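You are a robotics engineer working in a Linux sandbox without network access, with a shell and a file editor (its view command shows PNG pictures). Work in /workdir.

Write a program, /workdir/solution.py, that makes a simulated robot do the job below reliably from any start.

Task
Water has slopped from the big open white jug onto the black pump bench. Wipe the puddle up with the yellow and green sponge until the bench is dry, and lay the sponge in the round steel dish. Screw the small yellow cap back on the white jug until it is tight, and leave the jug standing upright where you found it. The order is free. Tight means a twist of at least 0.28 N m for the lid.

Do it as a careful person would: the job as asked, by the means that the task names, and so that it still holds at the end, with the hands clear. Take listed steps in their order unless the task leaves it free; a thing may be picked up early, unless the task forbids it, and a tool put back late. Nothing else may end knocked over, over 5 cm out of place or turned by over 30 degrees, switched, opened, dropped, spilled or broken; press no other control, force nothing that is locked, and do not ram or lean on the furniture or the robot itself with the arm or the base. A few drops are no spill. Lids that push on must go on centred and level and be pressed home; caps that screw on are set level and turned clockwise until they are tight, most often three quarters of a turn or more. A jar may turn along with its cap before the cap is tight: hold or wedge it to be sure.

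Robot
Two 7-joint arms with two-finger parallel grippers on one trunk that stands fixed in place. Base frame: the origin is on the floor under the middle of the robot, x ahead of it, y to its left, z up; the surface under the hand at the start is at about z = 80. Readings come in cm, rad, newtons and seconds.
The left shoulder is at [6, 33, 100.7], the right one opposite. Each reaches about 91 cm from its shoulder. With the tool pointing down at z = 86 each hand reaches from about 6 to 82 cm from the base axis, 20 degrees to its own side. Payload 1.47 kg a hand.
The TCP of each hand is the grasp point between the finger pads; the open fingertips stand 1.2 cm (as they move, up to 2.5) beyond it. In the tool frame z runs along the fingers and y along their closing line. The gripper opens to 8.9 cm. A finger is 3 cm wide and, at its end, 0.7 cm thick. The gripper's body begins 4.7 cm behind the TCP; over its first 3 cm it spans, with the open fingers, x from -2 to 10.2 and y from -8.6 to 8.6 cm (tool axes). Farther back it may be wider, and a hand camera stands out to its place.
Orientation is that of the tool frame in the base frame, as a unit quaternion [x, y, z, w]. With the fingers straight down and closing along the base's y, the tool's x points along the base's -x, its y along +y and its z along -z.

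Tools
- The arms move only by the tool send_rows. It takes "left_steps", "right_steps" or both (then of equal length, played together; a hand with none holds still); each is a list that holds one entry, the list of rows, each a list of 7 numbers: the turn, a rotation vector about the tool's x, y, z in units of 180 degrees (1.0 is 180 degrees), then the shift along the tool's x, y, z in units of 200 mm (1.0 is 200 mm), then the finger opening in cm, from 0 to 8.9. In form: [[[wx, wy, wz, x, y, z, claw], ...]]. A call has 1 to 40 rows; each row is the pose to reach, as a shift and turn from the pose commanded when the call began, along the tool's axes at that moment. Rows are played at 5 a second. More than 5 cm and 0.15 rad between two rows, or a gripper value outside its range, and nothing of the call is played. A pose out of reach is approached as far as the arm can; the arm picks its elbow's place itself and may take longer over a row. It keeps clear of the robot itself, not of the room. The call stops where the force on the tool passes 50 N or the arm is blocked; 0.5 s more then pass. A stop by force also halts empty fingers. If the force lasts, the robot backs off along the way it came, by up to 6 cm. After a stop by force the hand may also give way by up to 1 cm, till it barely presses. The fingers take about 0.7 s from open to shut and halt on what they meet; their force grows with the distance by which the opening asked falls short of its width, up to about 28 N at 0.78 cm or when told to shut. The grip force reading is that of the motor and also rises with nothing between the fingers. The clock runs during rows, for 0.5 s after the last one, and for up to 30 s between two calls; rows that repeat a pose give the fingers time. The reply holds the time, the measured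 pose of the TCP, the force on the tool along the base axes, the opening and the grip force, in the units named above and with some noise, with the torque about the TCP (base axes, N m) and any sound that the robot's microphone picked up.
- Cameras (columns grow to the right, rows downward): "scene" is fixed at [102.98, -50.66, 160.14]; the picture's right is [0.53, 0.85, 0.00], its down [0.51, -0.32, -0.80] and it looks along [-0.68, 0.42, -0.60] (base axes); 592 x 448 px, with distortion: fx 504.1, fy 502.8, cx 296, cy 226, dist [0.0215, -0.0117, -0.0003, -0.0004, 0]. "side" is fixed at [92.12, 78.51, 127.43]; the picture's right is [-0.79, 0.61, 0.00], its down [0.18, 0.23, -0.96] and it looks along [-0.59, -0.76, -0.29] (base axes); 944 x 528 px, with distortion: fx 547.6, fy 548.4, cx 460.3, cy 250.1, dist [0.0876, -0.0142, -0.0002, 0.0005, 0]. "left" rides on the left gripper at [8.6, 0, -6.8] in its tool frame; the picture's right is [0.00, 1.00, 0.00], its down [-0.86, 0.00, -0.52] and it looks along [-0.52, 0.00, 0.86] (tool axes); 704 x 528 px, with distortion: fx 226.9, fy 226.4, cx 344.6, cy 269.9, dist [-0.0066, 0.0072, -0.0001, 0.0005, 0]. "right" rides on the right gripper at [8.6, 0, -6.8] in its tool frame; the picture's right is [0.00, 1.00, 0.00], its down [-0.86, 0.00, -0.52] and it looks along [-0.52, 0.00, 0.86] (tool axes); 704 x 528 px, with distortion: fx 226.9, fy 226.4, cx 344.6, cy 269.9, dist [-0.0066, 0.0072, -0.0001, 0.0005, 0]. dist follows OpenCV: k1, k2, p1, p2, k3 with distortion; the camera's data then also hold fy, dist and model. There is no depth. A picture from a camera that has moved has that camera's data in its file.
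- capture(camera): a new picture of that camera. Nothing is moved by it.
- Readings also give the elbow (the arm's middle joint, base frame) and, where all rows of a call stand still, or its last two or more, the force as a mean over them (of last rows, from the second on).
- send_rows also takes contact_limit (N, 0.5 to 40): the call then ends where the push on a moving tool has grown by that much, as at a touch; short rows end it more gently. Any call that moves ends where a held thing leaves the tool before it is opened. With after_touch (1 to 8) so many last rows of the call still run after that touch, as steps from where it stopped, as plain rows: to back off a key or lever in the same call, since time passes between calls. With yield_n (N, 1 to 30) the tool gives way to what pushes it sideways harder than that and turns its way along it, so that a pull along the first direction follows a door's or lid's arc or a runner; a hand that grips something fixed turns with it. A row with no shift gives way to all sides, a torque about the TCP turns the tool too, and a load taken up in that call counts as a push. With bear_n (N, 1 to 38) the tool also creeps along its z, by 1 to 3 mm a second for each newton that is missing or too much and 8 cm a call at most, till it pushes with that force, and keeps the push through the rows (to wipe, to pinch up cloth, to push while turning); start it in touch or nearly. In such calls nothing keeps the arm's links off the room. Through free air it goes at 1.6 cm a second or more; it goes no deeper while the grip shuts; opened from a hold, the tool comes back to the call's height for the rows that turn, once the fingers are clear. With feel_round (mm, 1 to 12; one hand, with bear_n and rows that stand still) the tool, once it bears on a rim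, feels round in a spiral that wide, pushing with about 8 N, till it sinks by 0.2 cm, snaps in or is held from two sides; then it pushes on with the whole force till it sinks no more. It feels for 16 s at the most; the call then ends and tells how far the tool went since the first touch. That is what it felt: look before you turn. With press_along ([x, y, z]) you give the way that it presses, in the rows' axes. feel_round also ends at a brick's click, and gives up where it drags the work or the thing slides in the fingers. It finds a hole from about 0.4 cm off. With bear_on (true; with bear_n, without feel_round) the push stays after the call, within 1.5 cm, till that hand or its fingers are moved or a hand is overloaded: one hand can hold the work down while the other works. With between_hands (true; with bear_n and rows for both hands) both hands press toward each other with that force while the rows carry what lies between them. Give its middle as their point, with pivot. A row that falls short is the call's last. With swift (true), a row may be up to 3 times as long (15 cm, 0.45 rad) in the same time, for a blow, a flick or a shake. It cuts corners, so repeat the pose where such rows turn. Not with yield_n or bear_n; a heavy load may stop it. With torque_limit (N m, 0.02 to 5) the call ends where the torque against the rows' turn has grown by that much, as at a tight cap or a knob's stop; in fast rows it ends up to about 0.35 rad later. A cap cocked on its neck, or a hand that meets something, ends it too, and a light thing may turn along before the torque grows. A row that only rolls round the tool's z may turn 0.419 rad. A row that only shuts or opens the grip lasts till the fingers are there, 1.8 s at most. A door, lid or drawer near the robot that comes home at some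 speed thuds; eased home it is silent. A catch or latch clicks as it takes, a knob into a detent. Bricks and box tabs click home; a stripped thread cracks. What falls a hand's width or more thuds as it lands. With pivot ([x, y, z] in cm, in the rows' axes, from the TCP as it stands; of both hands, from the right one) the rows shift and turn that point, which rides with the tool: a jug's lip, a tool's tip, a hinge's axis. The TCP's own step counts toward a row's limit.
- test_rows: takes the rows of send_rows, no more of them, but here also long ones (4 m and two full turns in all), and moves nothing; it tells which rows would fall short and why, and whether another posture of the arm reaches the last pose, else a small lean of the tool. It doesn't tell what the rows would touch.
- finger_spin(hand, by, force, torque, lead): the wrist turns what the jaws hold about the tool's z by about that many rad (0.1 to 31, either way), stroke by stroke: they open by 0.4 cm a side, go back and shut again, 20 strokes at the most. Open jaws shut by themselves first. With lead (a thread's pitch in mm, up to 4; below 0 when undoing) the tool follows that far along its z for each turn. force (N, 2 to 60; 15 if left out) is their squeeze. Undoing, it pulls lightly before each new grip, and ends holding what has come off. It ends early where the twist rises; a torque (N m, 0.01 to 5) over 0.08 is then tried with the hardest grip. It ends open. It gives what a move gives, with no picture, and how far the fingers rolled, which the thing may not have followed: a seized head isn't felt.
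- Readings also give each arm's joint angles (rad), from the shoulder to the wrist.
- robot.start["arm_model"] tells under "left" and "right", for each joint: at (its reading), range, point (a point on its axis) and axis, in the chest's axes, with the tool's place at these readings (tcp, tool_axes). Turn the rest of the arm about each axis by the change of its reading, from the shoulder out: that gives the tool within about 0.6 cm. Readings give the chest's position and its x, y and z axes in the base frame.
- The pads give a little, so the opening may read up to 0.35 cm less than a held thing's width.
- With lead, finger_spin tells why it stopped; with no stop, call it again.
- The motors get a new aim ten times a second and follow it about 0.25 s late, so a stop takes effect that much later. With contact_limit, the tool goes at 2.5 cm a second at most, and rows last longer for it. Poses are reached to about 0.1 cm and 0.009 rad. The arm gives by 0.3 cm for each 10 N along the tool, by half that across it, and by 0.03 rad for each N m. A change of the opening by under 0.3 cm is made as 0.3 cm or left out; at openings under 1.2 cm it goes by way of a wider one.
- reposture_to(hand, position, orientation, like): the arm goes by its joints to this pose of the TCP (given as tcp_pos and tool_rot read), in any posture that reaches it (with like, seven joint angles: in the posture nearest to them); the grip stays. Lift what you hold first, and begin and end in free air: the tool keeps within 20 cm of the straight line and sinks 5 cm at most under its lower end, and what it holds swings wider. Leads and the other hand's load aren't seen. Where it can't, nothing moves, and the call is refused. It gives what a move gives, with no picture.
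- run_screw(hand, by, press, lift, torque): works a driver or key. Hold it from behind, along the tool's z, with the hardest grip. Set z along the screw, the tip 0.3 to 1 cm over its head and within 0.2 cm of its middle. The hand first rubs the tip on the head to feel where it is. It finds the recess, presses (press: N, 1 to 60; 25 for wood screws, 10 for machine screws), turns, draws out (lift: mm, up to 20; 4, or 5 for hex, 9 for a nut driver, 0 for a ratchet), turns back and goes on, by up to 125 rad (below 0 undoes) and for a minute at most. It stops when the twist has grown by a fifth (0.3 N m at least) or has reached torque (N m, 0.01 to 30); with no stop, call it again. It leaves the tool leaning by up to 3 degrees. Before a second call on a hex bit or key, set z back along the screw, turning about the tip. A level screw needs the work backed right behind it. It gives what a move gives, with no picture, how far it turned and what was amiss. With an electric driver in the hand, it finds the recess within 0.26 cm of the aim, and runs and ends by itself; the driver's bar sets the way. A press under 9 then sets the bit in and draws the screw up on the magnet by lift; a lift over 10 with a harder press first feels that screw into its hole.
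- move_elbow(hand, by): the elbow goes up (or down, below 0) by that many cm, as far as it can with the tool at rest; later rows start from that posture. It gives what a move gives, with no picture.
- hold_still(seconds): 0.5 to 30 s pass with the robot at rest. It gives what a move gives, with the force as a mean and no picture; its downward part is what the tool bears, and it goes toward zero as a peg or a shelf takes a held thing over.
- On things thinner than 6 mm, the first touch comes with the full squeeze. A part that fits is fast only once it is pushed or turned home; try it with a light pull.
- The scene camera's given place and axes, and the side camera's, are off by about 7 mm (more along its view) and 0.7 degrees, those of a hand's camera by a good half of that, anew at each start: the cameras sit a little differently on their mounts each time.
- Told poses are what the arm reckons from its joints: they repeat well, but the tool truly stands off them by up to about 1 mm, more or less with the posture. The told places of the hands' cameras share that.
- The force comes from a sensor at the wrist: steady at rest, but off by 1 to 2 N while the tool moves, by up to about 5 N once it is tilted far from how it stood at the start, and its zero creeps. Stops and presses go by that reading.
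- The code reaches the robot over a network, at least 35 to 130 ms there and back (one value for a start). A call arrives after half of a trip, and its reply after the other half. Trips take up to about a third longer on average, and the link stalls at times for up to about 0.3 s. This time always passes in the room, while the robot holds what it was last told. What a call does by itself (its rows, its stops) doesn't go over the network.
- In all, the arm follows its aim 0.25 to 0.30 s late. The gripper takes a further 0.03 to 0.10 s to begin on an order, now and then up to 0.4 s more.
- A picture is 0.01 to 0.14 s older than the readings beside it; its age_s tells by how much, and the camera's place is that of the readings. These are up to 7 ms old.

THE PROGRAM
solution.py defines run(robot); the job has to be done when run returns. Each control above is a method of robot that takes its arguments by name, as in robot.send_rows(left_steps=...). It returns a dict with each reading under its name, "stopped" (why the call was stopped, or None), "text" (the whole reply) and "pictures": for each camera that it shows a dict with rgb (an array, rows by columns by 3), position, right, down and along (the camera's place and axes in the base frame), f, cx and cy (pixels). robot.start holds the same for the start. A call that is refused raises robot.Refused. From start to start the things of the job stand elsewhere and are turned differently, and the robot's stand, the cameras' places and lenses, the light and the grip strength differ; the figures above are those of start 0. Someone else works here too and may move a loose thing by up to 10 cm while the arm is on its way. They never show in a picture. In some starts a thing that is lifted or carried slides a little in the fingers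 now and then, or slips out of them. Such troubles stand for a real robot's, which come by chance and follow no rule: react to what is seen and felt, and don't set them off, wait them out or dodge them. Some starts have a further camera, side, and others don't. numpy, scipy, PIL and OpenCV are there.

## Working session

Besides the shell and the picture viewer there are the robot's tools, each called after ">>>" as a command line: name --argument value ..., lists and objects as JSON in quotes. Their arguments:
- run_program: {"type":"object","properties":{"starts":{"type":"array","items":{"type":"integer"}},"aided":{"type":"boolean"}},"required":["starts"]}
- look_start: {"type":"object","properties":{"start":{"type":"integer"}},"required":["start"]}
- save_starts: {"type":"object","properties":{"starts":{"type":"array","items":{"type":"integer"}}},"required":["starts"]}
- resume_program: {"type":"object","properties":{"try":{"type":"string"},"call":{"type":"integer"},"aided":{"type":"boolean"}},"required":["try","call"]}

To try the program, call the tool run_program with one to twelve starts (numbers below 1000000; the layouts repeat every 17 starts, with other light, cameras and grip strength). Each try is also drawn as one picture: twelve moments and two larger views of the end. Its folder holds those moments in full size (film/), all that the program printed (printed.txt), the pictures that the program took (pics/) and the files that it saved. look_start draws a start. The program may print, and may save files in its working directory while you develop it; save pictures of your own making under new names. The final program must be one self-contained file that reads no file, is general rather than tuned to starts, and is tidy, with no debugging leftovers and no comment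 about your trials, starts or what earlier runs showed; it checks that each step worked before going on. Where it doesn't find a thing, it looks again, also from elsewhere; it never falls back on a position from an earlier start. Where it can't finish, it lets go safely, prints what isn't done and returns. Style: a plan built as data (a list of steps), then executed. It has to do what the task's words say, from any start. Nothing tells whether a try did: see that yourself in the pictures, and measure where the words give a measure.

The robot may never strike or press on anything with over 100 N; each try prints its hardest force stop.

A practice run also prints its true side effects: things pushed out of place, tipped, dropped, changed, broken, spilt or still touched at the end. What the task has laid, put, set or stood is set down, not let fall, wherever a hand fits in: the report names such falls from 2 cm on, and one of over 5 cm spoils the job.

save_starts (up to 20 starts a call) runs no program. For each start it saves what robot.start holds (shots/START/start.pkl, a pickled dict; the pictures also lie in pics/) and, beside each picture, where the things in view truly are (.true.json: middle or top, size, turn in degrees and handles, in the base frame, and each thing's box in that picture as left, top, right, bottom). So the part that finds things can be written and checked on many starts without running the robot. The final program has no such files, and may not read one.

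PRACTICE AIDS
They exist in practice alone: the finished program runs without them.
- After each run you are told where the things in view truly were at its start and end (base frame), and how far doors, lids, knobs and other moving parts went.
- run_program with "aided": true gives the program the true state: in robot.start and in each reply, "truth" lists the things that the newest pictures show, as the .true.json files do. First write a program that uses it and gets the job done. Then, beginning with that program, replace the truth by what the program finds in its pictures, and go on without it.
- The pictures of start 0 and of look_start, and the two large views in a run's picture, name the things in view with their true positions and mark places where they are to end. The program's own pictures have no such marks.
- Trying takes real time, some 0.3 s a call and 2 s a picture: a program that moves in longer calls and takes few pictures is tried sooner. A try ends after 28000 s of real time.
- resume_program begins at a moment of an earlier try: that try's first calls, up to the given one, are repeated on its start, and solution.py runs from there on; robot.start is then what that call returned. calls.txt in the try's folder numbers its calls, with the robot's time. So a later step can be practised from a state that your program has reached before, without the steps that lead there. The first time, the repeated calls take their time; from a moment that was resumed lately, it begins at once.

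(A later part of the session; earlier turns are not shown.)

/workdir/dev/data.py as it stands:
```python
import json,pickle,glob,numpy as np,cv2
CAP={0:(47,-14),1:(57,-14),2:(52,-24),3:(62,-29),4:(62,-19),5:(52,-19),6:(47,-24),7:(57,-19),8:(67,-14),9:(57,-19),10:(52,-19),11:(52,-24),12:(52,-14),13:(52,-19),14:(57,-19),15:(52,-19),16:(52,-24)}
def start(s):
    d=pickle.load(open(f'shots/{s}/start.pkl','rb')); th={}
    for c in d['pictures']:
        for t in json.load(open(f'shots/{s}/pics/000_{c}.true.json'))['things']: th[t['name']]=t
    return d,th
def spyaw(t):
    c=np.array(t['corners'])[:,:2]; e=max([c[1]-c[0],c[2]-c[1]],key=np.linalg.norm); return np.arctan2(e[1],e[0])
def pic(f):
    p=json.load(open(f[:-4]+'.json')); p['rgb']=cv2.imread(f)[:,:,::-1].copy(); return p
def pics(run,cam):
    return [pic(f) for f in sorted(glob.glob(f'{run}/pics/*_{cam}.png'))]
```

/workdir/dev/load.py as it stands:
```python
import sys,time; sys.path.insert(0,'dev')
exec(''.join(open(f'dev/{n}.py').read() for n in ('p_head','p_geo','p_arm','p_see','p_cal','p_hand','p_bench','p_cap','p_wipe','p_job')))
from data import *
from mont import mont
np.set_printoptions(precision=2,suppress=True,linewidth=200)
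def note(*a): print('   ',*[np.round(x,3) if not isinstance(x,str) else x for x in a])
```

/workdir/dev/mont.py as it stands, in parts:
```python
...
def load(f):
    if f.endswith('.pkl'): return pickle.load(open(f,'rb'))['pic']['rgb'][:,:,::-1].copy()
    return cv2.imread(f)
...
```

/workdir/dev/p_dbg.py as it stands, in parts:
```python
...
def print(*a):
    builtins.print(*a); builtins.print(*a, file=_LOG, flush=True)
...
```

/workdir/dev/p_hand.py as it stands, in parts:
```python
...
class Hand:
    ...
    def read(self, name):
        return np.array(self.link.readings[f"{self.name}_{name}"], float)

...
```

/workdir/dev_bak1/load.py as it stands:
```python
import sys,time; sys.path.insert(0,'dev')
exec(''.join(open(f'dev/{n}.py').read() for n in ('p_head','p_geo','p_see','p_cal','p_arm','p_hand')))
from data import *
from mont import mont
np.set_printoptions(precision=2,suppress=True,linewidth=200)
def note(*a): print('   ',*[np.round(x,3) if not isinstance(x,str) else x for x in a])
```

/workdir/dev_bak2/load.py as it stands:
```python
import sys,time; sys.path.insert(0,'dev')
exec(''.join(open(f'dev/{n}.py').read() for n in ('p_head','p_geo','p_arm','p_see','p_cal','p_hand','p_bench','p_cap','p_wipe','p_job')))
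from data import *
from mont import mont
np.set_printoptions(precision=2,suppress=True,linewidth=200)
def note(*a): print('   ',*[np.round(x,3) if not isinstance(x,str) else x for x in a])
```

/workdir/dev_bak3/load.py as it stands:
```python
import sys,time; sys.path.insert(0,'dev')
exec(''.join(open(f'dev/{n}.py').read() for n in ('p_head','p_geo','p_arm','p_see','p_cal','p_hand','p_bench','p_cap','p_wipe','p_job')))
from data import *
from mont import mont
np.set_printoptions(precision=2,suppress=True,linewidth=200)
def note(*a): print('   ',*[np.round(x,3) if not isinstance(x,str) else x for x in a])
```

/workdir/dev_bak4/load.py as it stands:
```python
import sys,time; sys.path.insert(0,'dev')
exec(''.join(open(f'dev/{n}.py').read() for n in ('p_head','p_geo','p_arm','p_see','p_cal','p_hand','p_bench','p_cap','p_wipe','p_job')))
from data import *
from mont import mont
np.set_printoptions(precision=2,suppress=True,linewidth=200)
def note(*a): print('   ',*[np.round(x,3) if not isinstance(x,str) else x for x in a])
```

View /tmp/v4.png

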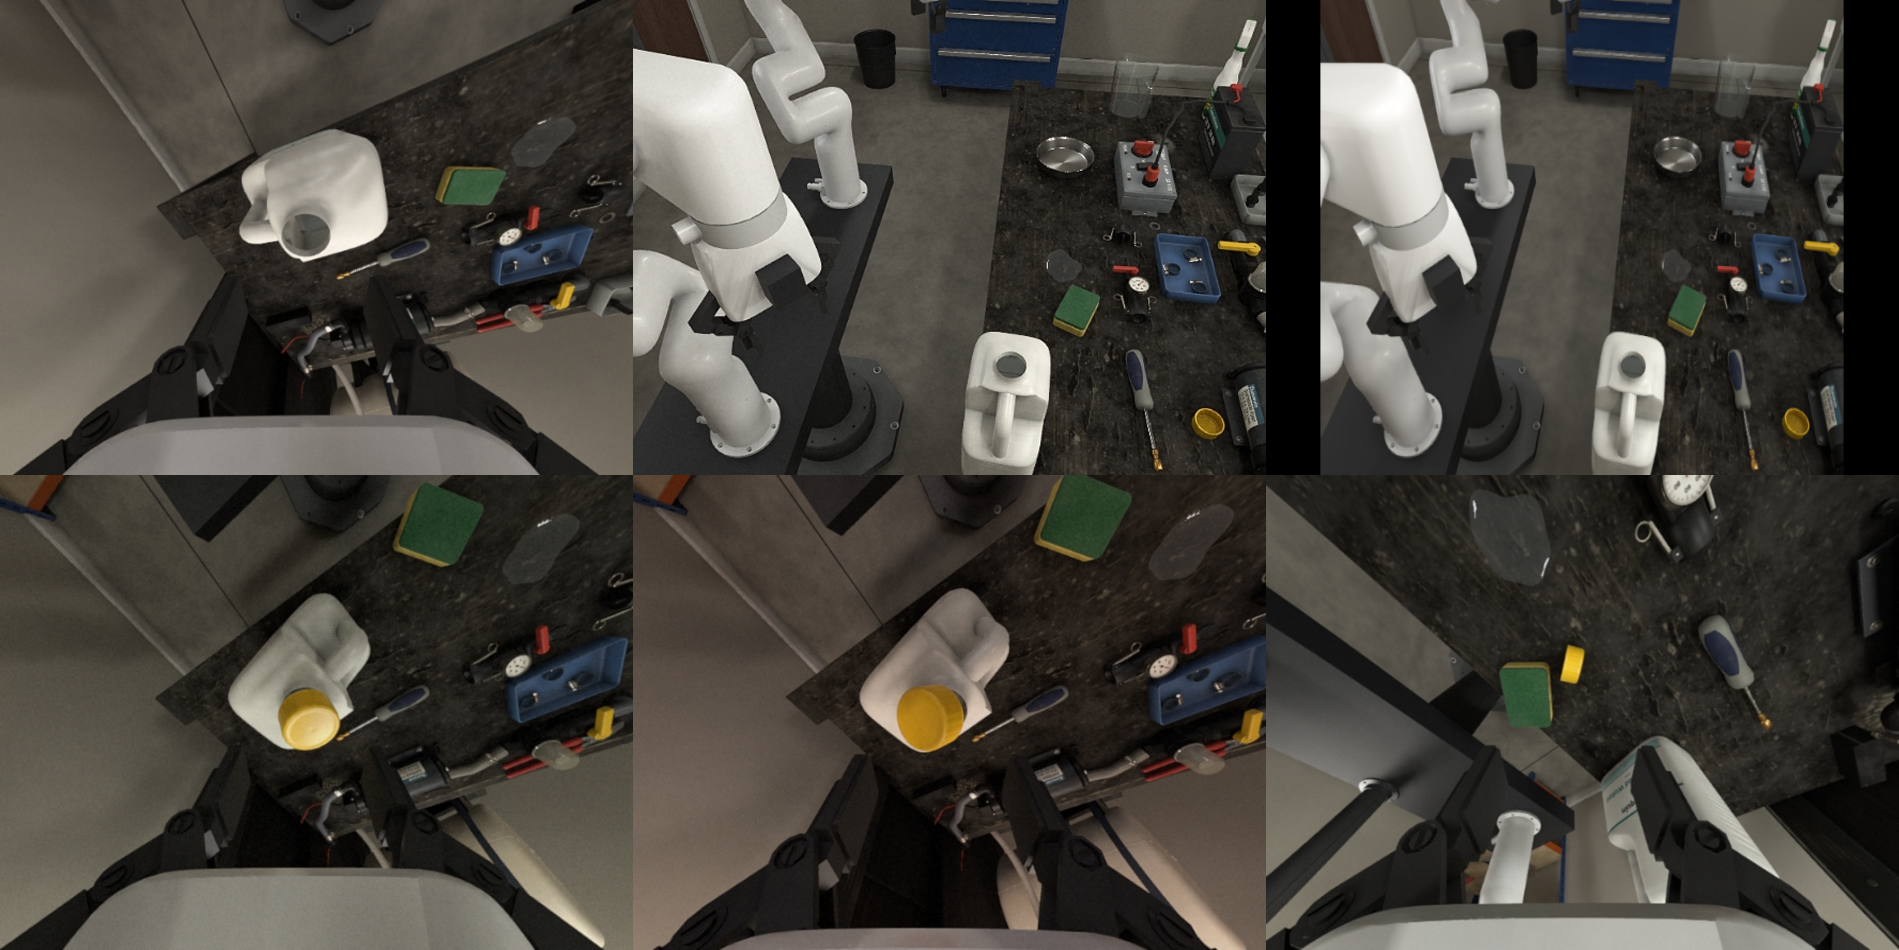

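```bash
cd /workdir && cat > dev/t41.py <<'EOF'
exec(open('dev/load.py').read())
import re,os
rec=[]
def note(*a): rec.append(a)
rows=[]
for run in sorted(glob.glob('runs/0[12]*_start*')):
    if not os.path.exists(run+'/log.txt'): continue
    for f in sorted(glob.glob(run+'/pics/*_right.png')):
        p=json.load(open(f[:-4]+'.json'))
        if abs(p['position'][2]-120.8)>0.5 or abs(p['along'][2]+0.856)>0.02: continue
        tf=f[:-4]+'.true.json'
        rows.append((run,f,os.path.exists(tf)))
print(len(rows), sum(r[2] for r in rows), rows[:3])
EOF
python dev/t41.py; grep -h -B1 '^on neck' runs/0[12]*/log.txt | grep '^cap' | awk '{print $(NF-1), $NF}' | sort -n | awk '{printf "%s/%s ", $1,$2}' | fold -w 200 | head -40
```

```text
223 0 [('runs/011_start5', 'runs/011_start5/pics/022_right.png', False), ('runs/014_start0', 'runs/014_start0/pics/033_right.png', False), ('runs/014_start0', 'runs/014_start0/pics/036_right.png', False)]
2.324/0.986 2.327/0.792 2.331/0.819 2.335/1.0 2.34/1.0 2.341/0.819 2.342/0.847 2.346/1.0 2.348/1.0 2.349/0.958 2.349/0.972 2.349/1.0 2.35/1.0 2.351/0.861 2.354/1.0 2.356/0.972 2.356/1.0 2.358/0.917 2.
36/0.861 2.36/0.944 2.36/1.0 2.362/0.889 2.364/0.986 2.365/1.0 2.366/0.833 2.366/1.0 2.367/0.861 2.367/1.0 2.369/0.847 2.371/1.0 2.376/0.875 2.376/1.0 2.376/1.0 2.377/1.0 2.378/1.0 2.378/1.0 2.378/1.0
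 2.38/0.903 2.381/0.986 2.382/0.972 2.382/1.0 2.383/1.0 2.388/1.0 2.391/0.903 2.391/1.0 2.392/1.0 2.393/0.917 2.393/0.972 2.393/1.0 2.395/1.0 2.395/1.0 2.395/1.0 2.396/1.0 2.398/1.0 2.399/0.917 2.399/
1.0 2.399/1.0 2.4/0.875 2.401/1.0 2.401/1.0 2.402/1.0 2.403/1.0 2.404/1.0 2.408/0.972 2.408/1.0 2.409/0.958 2.409/0.972 2.409/1.0 2.41/1.0 2.411/1.0 2.412/1.0 2.414/0.986 2.415/1.0 2.416/0.972 2.416/1
.0 2.419/0.986 2.42/1.0 2.424/1.0 2.424/1.0 2.426/1.0 2.43/1.0 2.436/1.0 2.487/0.681 2.505/0.653 2.528/0.667 2.528/0.819 2.53/0.792 2.533/0.694 2.536/0.625 2.537/0.847 2.538/0.653 2.539/0.736 2.54/0.6
39 2.54/0.653 2.54/0.736 2.541/0.736 2.542/0.653 2.543/0.764 2.543/0.764 2.544/0.722 2.544/0.806 2.545/0.639 
```

```bash
cd /workdir && python - <<'EOF'
import glob,re,numpy as np
def nums(s): return [float(x) for x in re.findall(r'-?\d+\.?\d*',s)]
R=[]
for f in sorted(glob.glob('runs/0[12]*/log.txt')):
    L=open(f).read().splitlines(); tilt=None; z=None
    for i,l in enumerate(L):
        m=re.search(r"\('lid', \[(.*?)\], (\S+), (\S+?)\)",l)
        if m: z=nums(m.group(1))[2]; tilt=m.group(3)
        if l.startswith('on neck') and L[i-1].startswith('cap'):
            c=nums(L[i-1]); o=nums(l)
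            R.append((f.split('/')[1],z,tilt,c[2],c[3],round(np.hypot(o[2],o[3]),2)))
lev=[r for r in R if r[1] is not None and r[1]<106.5]
a=np.array([r[3:] for r in lev]); print(len(lev),np.percentile(a,[0,1,5,50,95,99,100],axis=0))
print([r for r in lev if r[4]<0.85 or r[3]>2.46 or r[5]>0.3])
print([r for r in R if r not in lev])
EOF
```

```text
82 [[2.324   0.792   0.01   ]
 [2.32643 0.81387 0.01   ]
 [2.34005 0.847   0.02   ]
 [2.3825  1.      0.08   ]
 [2.4238  1.      0.2495 ]
 [2.43114 1.      0.5122 ]
 [2.436   1.      0.82   ]]
[('015_start13', 106.3, '0', 2.342, 0.847, np.float64(0.37)), ('015_start16', 106.3, '0', 2.341, 0.819, np.float64(0.11)), ('015_start20', 106.3, '0', 2.331, 0.819, np.float64(0.08)), ('015_start4', 106.3, '0', 2.366, 0.833, np.float64(0.21)), ('016_start37', 106.3, '0', 2.392, 1.0, np.float64(0.44)), ('023_start32', 106.3, '0', 2.369, 0.847, np.float64(0.1)), ('023_start47', 106.3, '0', 2.327, 0.792, np.float64(0.13)), ('029_start89', 106.3, '0', 2.393, 0.972, np.float64(0.82))]
[('029_start101', 107.1, '39', 2.487, 0.681, np.float64(0.95)), ('029_start101', 107.1, '39', 2.505, 0.653, np.float64(0.06)), ('029_start101', 107.2, '34', 2.528, 0.667, np.float64(0.23)), ('029_start101', 107.2, '31', 2.538, 0.653, np.float64(0.31)), ('029_start101', 107.2, '26', 2.54, 0.653, np.float64(0.45)), ('029_start101', 107.2, '27', 2.536, 0.625, np.float64(0.43)), ('029_start101', 107.2, '27', 2.542, 0.653, np.float64(0.44)), ('029_start101', 107.2, '27', 2.545, 0.639, np.float64(0.42)), ('029_start101', 107.2, '27', 2.54, 0.639, np.float64(0.44)), ('029_start84', 107.2, '17', 2.533, 0.694, np.float64(0.6)), ('029_start84', 107.2, '17', 2.53, 0.792, np.float64(0.04)), ('029_start84', 107.2, '17', 2.543, 0.764, np.float64(0.04)), ('029_start84', 107.2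, '17', 2.544, 0.806, np.float64(0.04)), ('029_start84', 107.2, '17', 2.539, 0.736, np.float64(0.02)), ('029_start84', 107.2, '17', 2.541, 0.736, np.float64(0.06)), ('029_start84', 107.2, '17', 2.543, 0.764, np.float64(0.03)), ('029_start84', 107.2, '17', 2.544, 0.722, np.float64(0.06)), ('029_start84', 107.2, '17', 2.54, 0.736, np.float64(0.06)), ('029_start89', 107.1, '12', 2.528, 0.819, np.float64(0.54)), ('029_start89', 107.1, '12', 2.537, 0.847, np.float64(0.04))]
```

```bash
cd /workdir && cp dev/final_v1.py solution.py && cat build.sh && wc -l dev/p_*.py && cat dev/p_head.py dev/p_cap.py
```

```text
#!/bin/sh
cd /workdir/dev
P="p_head.py p_geo.py p_arm.py p_see.py p_cal.py p_hand.py p_bench.py p_cap.py p_wipe.py p_job.py"
if [ "$1" = final ]; then
  cat $P | grep -v '^ *note(' > ../solution.py
else
  cat $P p_dbg.py > ../solution.py
fi
python -m py_compile ../solution.py && wc -l ../solution.py
  111 dev/p_arm.py
  114 dev/p_bench.py
  247 dev/p_cal.py
  126 dev/p_cal_old.py
  310 dev/p_cap.py
   34 dev/p_dbg.py
  118 dev/p_geo.py
  168 dev/p_hand.py
   39 dev/p_head.py
   69 dev/p_job.py
   95 dev/p_see.py
  191 dev/p_wipe.py
 1622 total
"""Cap the water jug, wipe up the puddle and lay the sponge in the steel dish.

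The right hand does the capping and the left hand the wiping. Every thing is first spotted
from afar and then measured with a hand camera just before it is touched.
Lengths are in cm and angles in rad, in the base frame unless noted.
"""
from dataclasses import dataclass
from itertools import combinations, cycle
from typing import Callable

import cv2
import numpy as np
from scipy import ndimage
from scipy.optimize import least_squares
from scipy.spatial import cKDTree
from scipy.spatial.transform import Rotation

# The things
BENCH_Z = 80.0
CAP_RADIUS, CAP_HEIGHT = 2.36, 2.2
JUG_HALF, JUG_HEIGHT = np.array([8.5, 5.9]), 26.8
MOUTH_RADIUS, MOUTH_HEIGHT = 2.01, 25.45  # the opening as a camera sees it
SPONGE_HALF, SPONGE_HEIGHT = np.array([4.7, 3.2]), 3.2
DISH_RADIUS, DISH_HEIGHT, DISH_FLOOR = 7.55, 4.2, 1.4
NECK_Z = BENCH_Z + JUG_HEIGHT
SEAT_Z = NECK_Z - 1.57  # the cap's rim when it sits loosely on the neck

# The robot
SHOULDER = np.array([6.0, 33.0])
OPEN, CAMERA_OFFSET = 8.9, 8.6
FINGER_LENGTH, FINGER_HALF, WRIST_HEIGHT = 2.3, 1.5, 24.7
MOUNT_ERROR = np.array([0.4, 0.4, 0.4, 0.008, 0.008, 0.008])
YAWS, LEANS = np.arange(36) * np.pi / 18, (0.0, 0.15, -0.15, 0.3, -0.27, 0.45, -0.4, 0.6, -0.52)

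# Heights of the fingertips over the bench at a grasp
CAP_TIP_HEIGHT, SPONGE_TIP_HEIGHT = 0.45, 0.9

# Heights of the TCP for travel over the small things, for travel over the jug, and to look into the jug
LOW_Z, HIGH_Z, MOUTH_VIEW_Z = BENCH_Z + 12, NECK_Z + 7, NECK_Z + 9.5


# ---------------------------------------------------------------- capping the jug

class Capping:
    """The right hand's work."""

    WIDE, PUSH = 7.0, 12.0
    # Twists in N m: one that shows the cap has seated, the least that counts as tight, and the aim
    SEATED, ENOUGH, AIM = 0.1, 0.32, 0.39
    # Turns of the wrist for two opposite looks into the jug, with the hand away from the board at the bench's end
    VIEW_TURNS = (1.0, 1.0 - np.pi)
    # Two leans, a quarter turn apart, that the hand can take close to the bench
    CAMERA_UP, CAMERA_DOWN = 1.05, 1.05 - np.pi / 2

    def __init__(self, bench):
        self.bench, self.hand = bench, bench.right
        self.views, self.mouth = {}, None
        self.source = self.first_place = None
        self.lean = self.turned = 0.0
        self.approaches = 0
        self.upside_down = self.on_neck = self.tight = False

    def knows_jug(self):
        return self.mouth is not None

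    def holds_cap(self):
        return self.hand.opening == 0 and abs(self.hand.read("gripper_width") - 2 * CAP_RADIUS) < 0.35

    def holds_cap_upright(self):
        return self.holds_cap() and not self.upside_down

    # ---- the jug

    def look_into_jug(self, turn):
        """Find the mouth with the camera straight above it."""
        bench, hand = self.bench, self.hand
        for _ in range(4):
            near, bench.places["jug"] = bench.place_of("jug"), None
            if bench.jug.centre is None or np.linalg.norm(near - bench.jug.centre) > 1.5:
                bench.jug = Jug(near)
            yaw = hand.middle_yaw(near) + turn
            bench.travel(hand, make_pose(near + CAMERA_OFFSET * heading(yaw), MOUTH_VIEW_Z, yaw), over=HIGH_Z)
            view = self.views[turn] = View(bench.link.picture(hand.name), on_hand=True)
            mouth = bench.found("jug", find_mouth(view, near))
            if np.linalg.norm(view.place[:2] - mouth) < 0.7:
                return mouth
        raise Trouble("the jug does not stay in one place")

    def measure_jug(self):
        """Look from two opposite sides, so that the camera's errors cancel."""
        bench, hand = self.bench, self.hand
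        self.mouth = None
        bench.make_way_for(hand)
        wrist = hand.pose[3] - hand.middle_yaw(hand.place)
        first, second = map(self.look_into_jug, sorted(self.VIEW_TURNS, key=lambda turn: abs(turn - wrist)))
        if np.linalg.norm(first - second) > 2.5:
            raise Trouble("the jug was moved between two looks")
        self.mouth = bench.found("jug", (first + second) / 2)
        bench.jug = Jug(self.mouth, find_jug_yaw(self.views.values(), self.mouth), JUG_HALF)
        note("jug", self.mouth, np.degrees(bench.jug.yaw))

    # ---- the cap on the bench

    def grasp_for(self, cap, clutter, turn):
        """The best pose in which to take the cap, with room for the fingers and the camera."""
        def room(pose):
            local = turned(clutter - cap, -pose[3])
            fingers = box_distance(np.abs(local), [0, 4.2], 0.0, [1.6, 0.8]).min(initial=1.5)
            camera = box_distance(local, [-8.0, 0], 0.0, [3.5, 3.0]).min(initial=0.0)
            return 3 * fingers + 8 * camera * max(-pose[4], 0)

        poses = [grasp_pose(cap, BENCH_Z + CAP_TIP_HEIGHT, yaw, lean) for yaw in YAWS for lean in LEANS]
        grasp = self.bench.best_pose(self.hand, poses, self.hand.middle_yaw(cap) + turn, room)
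        if grasp is None:
            raise Trouble("the cap is out of reach")
        note("cap grasp", grasp, room(grasp) / 3, self.hand.gap(grasp, self.bench.jug))
        return grasp

    def close_on_cap(self):
        hand = self.hand
        hand.grip(0.0)
        note("width", hand.read("gripper_width"), hand.read("gripper_force"), hand.place, hand.read("joint angles"))
        if not self.holds_cap():
            hand.grip(self.WIDE)
            raise Trouble("the fingers did not close on the cap")
        self.bench.places["cap"] = None

    def lower_round_cap(self, grasp):
        hand = self.hand
        hand.move(raised(grasp, 2.8))
        if hand.lower(grasp, 5) or hand.place[2] > grasp[2] + 0.5:
            raise Trouble("the hand met something on the way down to the cap")

    def put_cap_down(self, pose):
        self.hand.move(raised(pose, 2))
        self.hand.lower(raised(pose, -0.5), 4, step=0.3)
        note("put down", self.hand.place[2] - pose[2])
        self.hand.grip(self.WIDE)
        self.bench.places["cap"] = pose[:2]

    def put_cap_back(self):
        self.bench.travel(self.hand, raised(self.source, 2), step=3.0)
        self.put_cap_down(self.source)

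    def pick_cap(self):
        bench, hand = self.bench, self.hand
        # Each new approach comes from another side, as a lamp may glare in the cap.
        turn, self.approaches = wrap(np.pi / 2 - 1.2 * self.approaches), self.approaches + 1
        hand.opening = self.WIDE
        high = bench.survey(hand, "cap", turn)
        cap = bench.found("cap", find_cap(high, bench.places["cap"]))
        clutter = find_clutter(high, cap)
        clutter = clutter[np.linalg.norm(clutter - cap, axis=1) > CAP_RADIUS + 1.0]
        if self.first_place is None:
            self.first_place = cap
        for _ in range(3):
            grasp = self.grasp_for(cap, clutter, turn)
            bench.travel(hand, raised(grasp, 6.5))
            low = hand.look()
            hand.calibrate([*self.views.values(), high, low], cap)
            aim, cap = cap, bench.found("cap", find_cap(low, cap))
            if np.linalg.norm(cap - aim) < 1.5:
                break
        else:
            raise Trouble("the cap does not stay in one place")
        self.source, self.lean, self.upside_down = shifted(grasp, cap - aim), grasp[4], is_upside_down(low, cap)
        self.lower_round_cap(self.source)
        self.close_on_cap()
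        hand.rise(LOW_Z)

    def turning_place(self):
        """A free place between the puddle and where the cap first lay, and a yaw for leaning far both ways there."""
        bench, hand = self.bench, self.hand
        puddle = bench.place_of("puddle")
        middle = (self.first_place + puddle) / 2
        bench.travel(hand, hand.drawn_in(make_pose(middle, BENCH_Z + 30, hand.home_yaw(middle)), BENCH_Z + 30))
        clutter = find_clutter(hand.look(), middle, 30)

        def room(place, yaw):
            free = box_distance(clutter, place, yaw, [13, 5]).min(initial=2.0)
            dry = min(np.linalg.norm(place - puddle) - 7, 0)
            return free + dry - 0.02 * np.linalg.norm(place - middle) - 0.3 * abs(yaw - hand.middle_yaw(place))

        places = Grid(middle, np.array([12, 18]), 2).xy.reshape(-1, 2)
        options = [(place, hand.middle_yaw(place) + turn) for place in places for turn in np.linspace(-1.0, 1.0, 9)]
        for place, yaw in sorted(options, key=lambda option: -room(*option)):
            poses = [grasp_pose(place, BENCH_Z + 1, yaw, lean)
                     for lean in (self.CAMERA_UP, self.CAMERA_DOWN, self.lean)]
            if all(hand.ceiling(pose) > LOW_Z and hand.gap(pose, bench.jug) > 3 for pose in poses):
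                note("turning place", place, yaw - hand.middle_yaw(place), room(place, yaw), middle)
                return place, yaw
        raise Trouble("there is no room to turn the cap over")

    def turn_cap_upright(self):
        """A cap that lay open side up gets two quarter turns; between them it stands on its edge for a new grip."""
        if not self.upside_down:
            return
        hand, (place, yaw) = self.hand, self.turning_place()

        def flat(lean):
            return grasp_pose(place, BENCH_Z + CAP_TIP_HEIGHT, yaw, lean)

        def on_edge(lean, lean_when_flat):
            grasp = flat(lean_when_flat)
            middle = (at_height(place, BENCH_Z + CAP_HEIGHT / 2) - grasp[:3]) @ tool_axes(grasp)
            return pose_with(middle, make_pose(place, BENCH_Z + CAP_RADIUS, yaw, lean))

        self.source = flat(self.lean)
        self.put_cap_back()
        hand.rise(hand.place[2] + 2.8)
        self.source, self.lean = flat(self.CAMERA_UP), self.CAMERA_UP
        self.lower_round_cap(self.source)
        self.close_on_cap()
        hand.rise(hand.place[2] + 2.8)
        self.put_cap_down(on_edge(self.CAMERA_DOWN, self.CAMERA_UP))
        hand.move(on_edge(self.CAMERA_UP, self.CAMERA_DOWN))
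        self.close_on_cap()
        hand.rise(hand.place[2] + 2.8)
        self.put_cap_down(flat(self.CAMERA_DOWN))
        hand.rise(LOW_Z)

    # ---- the cap on the neck

    def hold_cap_over_neck(self):
        """Carry the cap to the jug; returns a picture that shows both."""
        hand = self.hand
        poses = [grasp_pose(self.mouth, NECK_Z + 2.3 + CAP_TIP_HEIGHT, yaw, self.lean)
                 for yaw in hand.middle_yaw(self.mouth) + np.linspace(-2, 2, 21)]
        over = max(poses, key=lambda pose: min(hand.ceiling(pose) - pose[2], 6) - abs(pose[3] - hand.pose[3]))
        self.bench.travel(hand, over, over=over[2])
        return hand.look()

    def seat_cap(self):
        """Lower the held cap level over the mouth, and feel for the neck if it lands on its edge."""
        hand = self.hand
        view = self.hold_cap_over_neck()
        mouth = find_mouth_past_cap(view, self.mouth)
        if mouth is None:
            self.measure_jug()
            view, mouth = self.hold_cap_over_neck(), self.mouth
        rim, lean = find_held_cap(view, hand.place, hand.axes, self.lean) or (None, None)
        level = None if rim is None else pose_with(rim, make_pose(mouth, 0.0, hand.pose[3], lean))
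        if level is None or level[2] < grasp_pose(mouth, -1.2, 0.0, lean)[2]:  # the fingertips would meet the jug first
            self.put_cap_back()
            raise Trouble("the cap does not sit well in the fingers")

        def is_down():
            note("set", hand.place + hand.axes @ rim, hand.read("contact_force"), hand.read("moment"))
            return (hand.place + hand.axes @ rim)[2] < SEAT_Z + 0.4

        hand.move(raised(level, NECK_Z + 0.6))
        for _ in range(2):
            if not hand.lower(raised(level, SEAT_Z - 1.3), 4, step=0.25):
                raise Trouble("the cap did not meet the neck")
            if is_down():
                return
        hand.hold(bear_n=8, feel_round=5, press_along=(-hand.axes[2]).tolist())
        if not is_down():
            raise Trouble("the cap did not go over the neck")

    def look_at_neck(self):
        """A picture with the open fingers upright over the neck, and the whole turn of the wrist ahead."""
        hand = self.hand
        above = grasp_pose(self.mouth, SEAT_Z + 6.5, hand.home_yaw(self.mouth))
        hand.rise(above[2])
        self.bench.travel(hand, above, over=HIGH_Z)
        return hand.look()

    def settle_cap(self, yaw):
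        """Centre a cap that hangs askew on the neck by closing the fingers on it."""
        hand = self.hand
        grasp = grasp_pose(self.mouth, SEAT_Z + 0.8, yaw)
        hand.opening = OPEN
        hand.move(raised(grasp, 5.5))
        if not hand.lower(grasp, 4, step=0.5):
            hand.grip(2 * CAP_RADIUS + 0.1)
            hand.grip(self.WIDE)

    def check_neck(self):
        """Note whether the cap sits level on the neck; returns its place there."""
        view = self.look_at_neck()
        for turn in (0.0, np.pi / 2, np.pi / 4):
            sits_level = find_cap(view, self.mouth, SEAT_Z) is not None
            if sits_level or spot_cap([view], Grid(self.mouth, 5, 0.2), JUG_HEIGHT) is None:
                break
            self.settle_cap(self.hand.home_yaw(self.mouth) - turn)
            view = self.look_at_neck()
        cap = find_cap(view, self.mouth, SEAT_Z)
        self.on_neck = cap is not None
        if not self.on_neck:
            raise Trouble("the cap is not on the neck")
        return cap

    def set_cap(self):
        try:
            self.seat_cap()
        except Trouble as trouble:
            if self.holds_cap():
                self.mouth = None
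            if self.mouth is None or self.bench.places["cap"] is not None:
                raise
            print(f"The fingers are empty: {trouble}.")
        self.hand.grip(self.WIDE)
        self.turned = 0.0
        self.check_neck()

    def twist_cap(self):
        """Turn the cap in short strokes, pressing so that the jug stays put; returns the twist reached."""
        hand = self.hand
        unloaded, twist, strained = hand.read("moment")[2], 0.0, 0.0
        hand.grip(0.0)
        while twist < self.AIM and strained < 0.42:
            if not self.holds_cap():
                raise Trouble("the fingers are not on the cap")
            if hand.pose[3] < hand.middle_yaw(hand.place) - hand.WRIST_RANGE + 0.2:
                break
            angle = 0.3 if twist < self.SEATED else 0.07
            stopped = hand.roll(angle, bear_n=self.PUSH)
            if stopped:
                raise Trouble(f"the turn was stopped: {stopped}")
            self.turned += angle
            strained += angle if twist >= self.SEATED else 0.0
            twist = hand.read("moment")[2] - unloaded
            note("twist", self.turned, twist, hand.place, hand.read("contact_force"))
        return twist

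    def screw_cap(self):
        hand = self.hand
        for _ in range(3):
            cap = self.check_neck()
            note("on neck", cap, cap - self.mouth)
            if np.linalg.norm(cap - self.mouth) < 0.5:
                break
            self.mouth = self.bench.jug.centre = cap
        self.lower_round_cap(grasp_pose(self.mouth, SEAT_Z + 0.3, hand.home_yaw(self.mouth)))
        try:
            twist = self.twist_cap()
            if twist >= self.SEATED and self.turned < 1.5:
                hand.roll(-self.turned - 0.3)
                self.turned = 0.0
                raise Trouble("the cap jammed askew, so it was turned back")
        finally:
            hand.grip(self.WIDE)
        hand.rise(MOUTH_VIEW_Z)
        if twist < self.ENOUGH:
            raise Trouble("the cap is not tight yet")
        self.tight = find_cap(hand.look(), self.mouth, SEAT_Z) is not None
        if not self.tight:
            raise Trouble("the cap is not to be seen on the jug")
```

```bash
cd /workdir && cat dev/p_job.py && cat dev/e15.py
```

```text
# ---------------------------------------------------------------- the plan

@dataclass
class Step:
    """act is repeated until done holds, each time after the steps whose results it needs."""
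    aim: str
    hand: Hand
    act: Callable[[], None]
    done: Callable[[], bool]
    needs: tuple = ()
    tries: int = 8


def build_plan(bench):
    cap, wipe, left, right = Capping(bench), Wiping(bench), bench.left, bench.right
    measure_jug = Step("measure the jug", right, cap.measure_jug, cap.knows_jug)
    pick_cap = Step("pick up the cap", right, cap.pick_cap, cap.holds_cap, (measure_jug,), tries=16)
    turn_cap = Step("hold the cap open side down", right, cap.turn_cap_upright, cap.holds_cap_upright, (pick_cap,))
    set_cap = Step("set the cap on the neck", right, cap.set_cap, lambda: cap.on_neck, (measure_jug, turn_cap))
    outline_puddle = Step("outline the puddle", left, wipe.outline_puddle, wipe.knows_puddle)
    pick_sponge = Step("pick up the sponge", left, wipe.pick_sponge, wipe.holds_sponge, tries=12)
    return [
        measure_jug,
        pick_cap,
        turn_cap,
        set_cap,
        Step("screw the cap tight on the jug", right, cap.screw_cap, lambda: cap.tight, (set_cap,)),
        Step("free the right hand", right, cap.put_cap_back, lambda: not cap.holds_cap(), tries=2),
        Step("draw the right hand back", right, lambda: bench.park(right), lambda: bench.is_parked(right), tries=2),
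        outline_puddle,
        pick_sponge,
        Step("wipe the bench dry", left, wipe.wipe, lambda: wipe.dry, (outline_puddle, pick_sponge)),
        Step("lay the sponge in the dish", left, wipe.lay_sponge, lambda: wipe.laid, (pick_sponge,)),
        Step("free the left hand", left, wipe.put_sponge_back, lambda: not wipe.holds_sponge(), tries=2),
        Step("draw the left hand back", left, lambda: bench.park(left), lambda: bench.is_parked(left), tries=2),
    ]


def back_off(hand):
    """Straight up, clear of the bench or of the jug's neck."""
    try:
        hand.rise(max(LOW_Z, min(hand.place[2] + 8, HIGH_Z)))
    except Trouble as trouble:
        print(f"Could not back off: {trouble}.")


def carry_out(step):
    """Returns whether the step's result holds in the end."""
    while not step.done():
        if step.tries == 0 or not all(map(carry_out, step.needs)):
            return False
        step.tries -= 1
        note("==", step.aim, step.hand.link.readings["clock"])
        try:
            step.act()
        except Trouble as trouble:
            print(f"Trouble while trying to {step.aim}: {trouble}.")
            back_off(step.hand)
    return True


def run(robot):
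    undone = [step.aim for step in build_plan(Bench(robot)) if not carry_out(step)]
    if undone:
        print(f"Not done: {'; '.join(undone)}.")
    else:
        print("The jug is capped, the bench is dry and the sponge lies in the dish.")

# experiment: the cap gets away once, late in the carry to the jug; capping only
_rng = np.random.default_rng()
_state = {"armed": False, "done": False}
_send = Hand.send
def send(self, moves, **options):
    if not _state["armed"] or _state["done"] or options or not np.any(moves):
        return _send(self, moves, **options)
    _state["done"] = True
    k = len(moves) - 2 - int(_rng.integers(0, 5))
    rows = [[*map(float, m), float(self.opening if i < k else 5.6)] for i, m in enumerate(moves[:k + 3])]
    self.link.call("send_rows", **{f"{self.name}_steps": [rows]})
    note("DROPPED row", k, len(moves), self.place)
    self.link.call("send_rows", **{f"{self.name}_steps": [[[0, 0, 0, 0, 0, 0, 5.6]] * 4]})
    _send(self, np.zeros((5, 6)))
    return "the held thing left the tool (emulated)"
Hand.send = send
_hold = Capping.hold_cap_over_neck
def hold(self):
    _state["armed"] = True
    return _hold(self)
Capping.hold_cap_over_neck = hold
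def run(robot):
    plan = build_plan(Bench(robot))
    print("Not done", [step.aim for step in plan[:7] if not carry_out(step)])
```

```bash
cd /workdir && cat dev/p_geo.py dev/p_arm.py dev/p_see.py
```

```text
# ---------------------------------------------------------------- geometry and pictures

def wrap(angle):
    return (angle + np.pi) % (2 * np.pi) - np.pi


def heading(angle):
    return np.stack([np.cos(angle), np.sin(angle)], axis=-1)


def turned(xy, angle):
    c, s = np.cos(angle), np.sin(angle)
    return np.asarray(xy) @ np.array([[c, s], [-s, c]])


def at_height(xy, z):
    xy = np.asarray(xy, float)[..., :2]
    return np.concatenate([xy, np.broadcast_to(z, xy.shape[:-1])[..., None]], axis=-1)


def circle(count):
    return heading(np.arange(count) * 2 * np.pi / count)


def box_distance(xy, centre, yaw, half):
    """Distance of points from a turned rectangle, below zero inside it."""
    out = np.abs(turned(np.asarray(xy) - centre, -yaw)) - half
    return np.linalg.norm(np.maximum(out, 0), axis=-1) + np.minimum(out.max(axis=-1), 0)


class Grid:
    """Square cells on a level plane: rows run along x, columns along y."""

    def __init__(self, centre, half, step):
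        self.step = step
        counts = np.round(np.broadcast_to(half, 2) / step).astype(int)
        axes = [c + step * np.arange(-n, n + 1) for c, n in zip(centre, counts)]
        self.xy = np.stack(np.meshgrid(*axes, indexing="ij"), axis=-1)

    def blur(self, image, sigma):
        return cv2.GaussianBlur(image.astype(np.float32), (0, 0), sigma / self.step)

    def ring_mean(self, image, inner, outer):
        n = int(outer / self.step) + 1
        radius = np.hypot(*np.mgrid[-n:n + 1, -n:n + 1]) * self.step
        kernel = ((radius >= inner) & (radius <= outer)).astype(np.float32)
        return cv2.filter2D(image.astype(np.float32), -1, kernel / kernel.sum())

    def shifted(self, image, offset):
        """The image's value at each cell's place plus the offset."""
        move = np.float32([[1, 0, -offset[1] / self.step], [0, 1, -offset[0] / self.step]])
        return cv2.warpAffine(image, move, image.shape[1::-1], borderMode=cv2.BORDER_REPLICATE)

    def peak(self, score):
        cell = np.unravel_index(np.argmax(score), score.shape)
        return self.xy[cell], float(score[cell])


WORK_AREA = Grid((50, 0), (28, 72), 0.4)


class View:
    """One picture with its camera. Colours are given as multiples of the bench's colour."""

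    def __init__(self, picture, on_hand, mount=np.zeros(6)):
        self.on_hand = on_hand
        self.matrix = np.array([[picture["f"], 0, picture["cx"]],
                                [0, picture.get("fy", picture["f"]), picture["cy"]], [0, 0, 1.0]])
        self.dist = np.asarray(picture.get("dist", np.zeros(5)), float)
        self.told_place = np.asarray(picture["position"], float)
        self.told_axes = np.array([picture[k] for k in ("right", "down", "along")], float).T
        self.set_mount(mount)
        self.raw = self.rgb = np.asarray(picture["rgb"], np.float32)
        colours, seen = self.sample(at_height(WORK_AREA.xy[20:-20:3, 30:-30:3], BENCH_Z))
        seen &= colours.min(axis=-1) > 0.45 * colours.max(axis=-1)
        colours = colours[seen] if seen.sum() > 50 else self.raw[::8, ::8].reshape(-1, 3)
        self.rgb = self.raw / np.maximum(np.percentile(colours, 35, axis=0), 5).astype(np.float32)

    def set_mount(self, mount):
        """Correct the told camera pose by a shift and a rotation vector in its own axes."""
        self.place = self.told_place + self.told_axes @ mount[:3]
        self.axes = self.told_axes @ Rotation.from_rotvec(mount[3:]).as_matrix()

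    def project(self, points):
        """Pixels of the points, and which of them are in the picture and clear of the hand."""
        local = (np.asarray(points, float) - self.place) @ self.axes
        depth = np.maximum(local[..., 2], 1e-3)
        x, y = np.clip(local[..., 0] / depth, -2, 2), np.clip(local[..., 1] / depth, -2, 2)
        k1, k2, p1, p2, k3 = self.dist
        r2 = x * x + y * y
        gain = 1 + r2 * (k1 + r2 * (k2 + r2 * k3))
        u = (x * gain + 2 * p1 * x * y + p2 * (r2 + 2 * x * x)) * self.matrix[0, 0] + self.matrix[0, 2]
        v = (y * gain + 2 * p2 * x * y + p1 * (r2 + 2 * y * y)) * self.matrix[1, 1] + self.matrix[1, 2]
        height, width = self.raw.shape[:2]
        seen = (local[..., 2] > 1) & (u > 1) & (u < width - 2) & (v > 1) & (v < height - 2)
        seen &= (y < 0.25) if self.on_hand else (r2 < 1.2)
        return np.stack([u, v], axis=-1), seen

    def rays(self, pixels):
        """Directions of the pixels in the camera's own axes."""
        flat = cv2.undistortPoints(np.asarray(pixels, float).reshape(-1, 1, 2), self.matrix, self.dist)
        return at_height(flat.reshape(-1, 2), 1.0)

    def hit(self, rays, z):
        rays = rays @ self.axes.T
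        return (self.place + rays * (z - self.place[2]) / rays[:, 2:])[:, :2]

    def sample(self, points):
        pixels, seen = self.project(points)
        pixels = pixels.astype(np.float32).reshape(-1, seen.shape[-1], 2)
        colours = cv2.remap(self.rgb, pixels, None, cv2.INTER_LINEAR, borderMode=cv2.BORDER_REPLICATE)
        return colours.reshape(*seen.shape, 3), seen

    def top(self, grid, height=0.0):
        """The picture as seen from above, on the plane at this height over the bench."""
        return self.sample(at_height(grid.xy, BENCH_Z + height))


# ---------------------------------------------------------------- poses and shapes

def make_pose(xy, z, yaw, lean=0.0):
    """A pose of a hand. At yaw 0 its camera is on the robot's side; a lean above 0 tips the camera up."""
    return np.array([xy[0], xy[1], z, yaw, lean], float)


def raised(pose, height):
    return pose + np.array([0, 0, height, 0, 0])


def shifted(pose, xy):
    return pose + np.append(xy, [0, 0, 0])


def tool_axes(pose):
    return Rotation.from_euler("ZY", pose[..., 3:] + [0, np.pi]).as_matrix()


def pose_with(point, goal):
    """The pose that brings a point, given in the tool's axes, to the goal's place at the goal's yaw and lean."""
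    return goal - np.append(tool_axes(goal) @ point, [0, 0])


def grasp_pose(xy, tip_z, yaw, lean=0.0):
    """The pose in which the pads straddle a place and the fingertips' lowest corner is at tip_z."""
    z = tip_z + FINGER_LENGTH * np.cos(lean) + FINGER_HALF * abs(np.sin(lean))
    return make_pose(xy + FINGER_HALF * np.sin(lean) * heading(yaw), z, yaw, lean)


def spread(corners, step=4.0, turn=0.14):
    """Poses from the first corner through the others, close enough together to be rows."""
    poses = []
    for start, end in zip(corners, corners[1:]):
        change = end - start
        count = int(np.ceil(max(np.linalg.norm(change[:3]) / step, np.linalg.norm(change[3:]) / turn) - 0.02))
        poses += [start + change * (k + 1) / count for k in range(count)]
    return np.array(poses or [corners[-1]])


@dataclass
class Jug:
    """The room that the jug takes. Until its turn is known, that is taken wide."""
    centre: np.ndarray
    yaw: float = 0.0
    half: tuple = (12.0, 12.0)

    def gap(self, centres, radii):
        """The least gap between these balls and the jug's body or neck."""
        def from_column(level, top):
            above = centres[..., 2] - top
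            return np.hypot(np.maximum(level, 0), np.maximum(above, 0)) + np.minimum(np.maximum(level, above), 0)

        if self.centre is None:
            return np.inf
        xy = centres[..., :2]
        body = from_column(box_distance(xy, self.centre, self.yaw, np.subtract(self.half, 2)), NECK_Z - 5.5)
        neck = from_column(np.linalg.norm(xy - self.centre, axis=-1), NECK_Z - 2)
        return np.min(np.minimum(body - 2.0, neck - 2.6) - radii)


class Arm:
    """Kinematics of one arm, and balls that enclose its forearm and hand."""

    # Along the forearm from the wrist, out to the side, radius
    FOREARM = np.array([[0, -2.5, 4.8], [0, 4.2, 5.0], [-5, 4.5, 5.0], [-10, 4, 4.8], [-15, 1.5, 4.8], [-21, 0, 5.0]])
    # Place in the tool's axes, radius
    HAND = np.array([[0, 0, -24, 4.5], [0, 0, -19, 4.5], [0, 0, -14.5, 5.2], [0, 3, -10.5, 4], [0, -3, -10.5, 4],
                     [0, 6, -5, 2.6], [0, -6, -5, 2.6], [0, 2.5, -6.5, 3], [0, -2.5, -6.5, 3], [-3.8, 0, -10, 2.9],
                     [4.5, 0, -8.5, 3], [8.5, 0, -8, 3.3], [0, 4, 0.3, 2], [0, -4, 0.3, 2], [0, 0, 0.7, 2]])
    # The arm picks its elbow's place itself, within these rolls of the forearm
    SWINGS = (-0.2, 0.3, 0.9)

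    def __init__(self, model, chest, side):
        self.side, self.rest, self.ranges = side, np.array(model["at"]), np.array(model["range"])
        self.points = np.array([*model["point"], model["tcp"]]) + chest
        self.hinges = np.array(model["axis"]) / np.linalg.norm(model["axis"], axis=1, keepdims=True)
        self.tool = Rotation.from_matrix(np.transpose(model["tool_axes"])).as_matrix()

    def chain(self, joints):
        """A point on each joint's axis and the TCP, the joints' axes, and the tool's axes."""
        points, hinges, tool = self.points.copy(), self.hinges.copy(), self.tool
        for k, angle in enumerate(joints - self.rest):
            turn = cv2.Rodrigues(hinges[k] * angle)[0]
            points[k + 1:] = points[k] + (points[k + 1:] - points[k]) @ turn.T
            hinges[k + 1:], tool = hinges[k + 1:] @ turn.T, turn @ tool
        return points, hinges, tool

    def solve(self, pose, swing, joints):
        """Joint angles near the given ones for this pose, with the forearm rolled to swing; None if out of reach."""
        joints, free, axes = np.array(joints, float), [0, 1, 2, 3, 5, 6], tool_axes(pose)
        joints[4] = swing
        for _ in range(40):
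            points, hinges, tool = self.chain(joints)
            error = np.append((pose[:3] - points[7]) / 30, cv2.Rodrigues(axes @ tool.T)[0])
            if np.linalg.norm(error) < 1e-3:
                inside = np.all((joints > self.ranges[:, 0] + 0.1) & (joints < self.ranges[:, 1] - 0.1))
                return joints if inside and joints[3] < 3.0 else None
            slopes = np.hstack([np.cross(hinges, points[7] - points[:7]) / 30, hinges])[free].T
            change = np.linalg.solve(slopes.T @ slopes + 1e-3 * np.eye(6), slopes.T @ error)
            joints[free] += change / max(1.0, np.abs(change).max() / 0.4)
        return None

    def forearm_balls(self, joints):
        points, hinges, _ = self.chain(joints)
        return points[5] + self.FOREARM[:, :2] @ [-hinges[4], hinges[5]] * self.side, self.FOREARM[:, 2]

    def hand_balls(self, poses):
        return poses[..., None, :3] + self.HAND[:, :3] @ np.swapaxes(tool_axes(poses), -1, -2), self.HAND[:, 3]


# ---------------------------------------------------------------- finding things from afar

def brightness(rgb):
    return np.log(rgb.mean(axis=-1) + 0.1)


def yellow_part(rgb):
    return np.minimum(rgb[..., 0], rgb[..., 1]) - rgb[..., 2]


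def yellowness(rgb):
    return yellow_part(rgb) / (rgb.max(axis=-1) + 0.5)


def greenness(rgb):
    return (rgb[..., 1] - np.maximum(rgb[..., 0], rgb[..., 2])) / (rgb.max(axis=-1) + 0.3)


def looks_wet(rgb):
    """Water is a little lighter and bluer than the bench, and darker than the things on it."""
    green, blue = (np.log((rgb[..., k] + 0.05) / (rgb[..., 0] + 0.05)) for k in (1, 2))
    light = brightness(rgb)
    return (light > 0.35) & (light < 1.0) & (blue > 0.065) & (blue < 0.27) & (np.abs(green - 0.42 * blue) < 0.035)


def best_vote(views, grid, rate, least):
    """The place that rate(view) -> (score, seen) favours in the views that see it, or None."""
    scores, seen = map(np.array, zip(*(rate(view) for view in views)))
    place, score = grid.peak((scores * seen).sum(axis=0) / np.maximum(seen.sum(axis=0), min(len(views), 1.5)))
    if score <= least:  # the thing may be hidden from all views but one
        place, score = grid.peak((scores * seen).max(axis=0) - 0.2)
    return place if score > least else None


def spot_cap(views, grid=WORK_AREA, floor=0.0):
    def rate(view):
        rgb, seen = view.top(grid, floor + 0.6 * CAP_HEIGHT)
        yellow, green = ndimage.binary_fill_holes((yellowness(rgb) > 0.25) & seen), greenness(rgb) > 0.15
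        around = grid.ring_mean(yellow, 3.8, 4.8) + grid.ring_mean(green, 2.0, 3.6)
        return grid.blur(grid.ring_mean(yellow, 0, 1.9) - around, 0.3), seen

    return best_vote(views, grid, rate, 0.5)


def spot_sponge(views, grid=WORK_AREA):
    def rate(view):
        rgb, seen = view.top(grid, SPONGE_HEIGHT)
        green = (greenness(rgb) > 0.12) & seen
        return grid.blur(grid.ring_mean(green, 0, 3.0) - grid.ring_mean(green, 6.5, 8.0), 0.6), seen

    return best_vote(views, grid, rate, 0.5)


def spot_puddle(views, grid=WORK_AREA):
    def rate(view):
        rgb, seen = view.top(grid)
        rgb = grid.blur(rgb, 0.4)
        wet = looks_wet(rgb) & seen
        bare = (brightness(rgb) < 0.45) & ~wet & seen
        return grid.blur(grid.ring_mean(wet, 0, 3.2) * grid.ring_mean(bare, 5.5, 7.5), 0.8), seen

    return best_vote(views, grid, rate, 0.5)


def spot_dish(views, grid=WORK_AREA, least=0.6):
    def rate(view):
        rgb, seen = view.top(grid, DISH_HEIGHT)
        light = grid.blur(np.minimum(brightness(rgb), 1.0), 0.4)
        return ring_contrast(grid, light, DISH_RADIUS - 0.3, 0.95, 0.5), seen

    return best_vote(views, grid, rate, least)


def spot_jug(views, grid=WORK_AREA):
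    """Where a tall white column stands on the dark bench in all views at once."""
    layers = [view.top(grid, height) for view in views for height in (1.5, 6, 11, 16, 21)]
    light = np.array([brightness(rgb) for rgb, _ in layers])
    seen = np.array([seen for _, seen in layers])
    solid = np.where(seen, light, np.inf).min(axis=0) > 0.6
    white = (np.clip(light - 0.9, 0, 0.6) / 0.6 * seen).sum(axis=0) / np.maximum(seen.sum(axis=0), 8)
    column = grid.ring_mean(solid * white, 0, 6.5) - 0.7 * grid.ring_mean(solid, 11, 15)
    place, score = grid.peak(grid.blur(column, 1.0))
    return place if score > 0.15 else None


def ring_contrast(grid, image, radius, gap, most):
    """For each cell, how much higher the image is just inside a ring round it than just outside (up to 1)."""
    steps = [grid.shifted(image, (radius - gap) * way) - grid.shifted(image, (radius + gap) * way)
             for way in circle(24)]
    return np.clip(steps, -0.4 * most, most).mean(axis=0) / most


SPOTTERS = {"jug": spot_jug, "cap": spot_cap, "sponge": spot_sponge, "puddle": spot_puddle, "dish": spot_dish}
```

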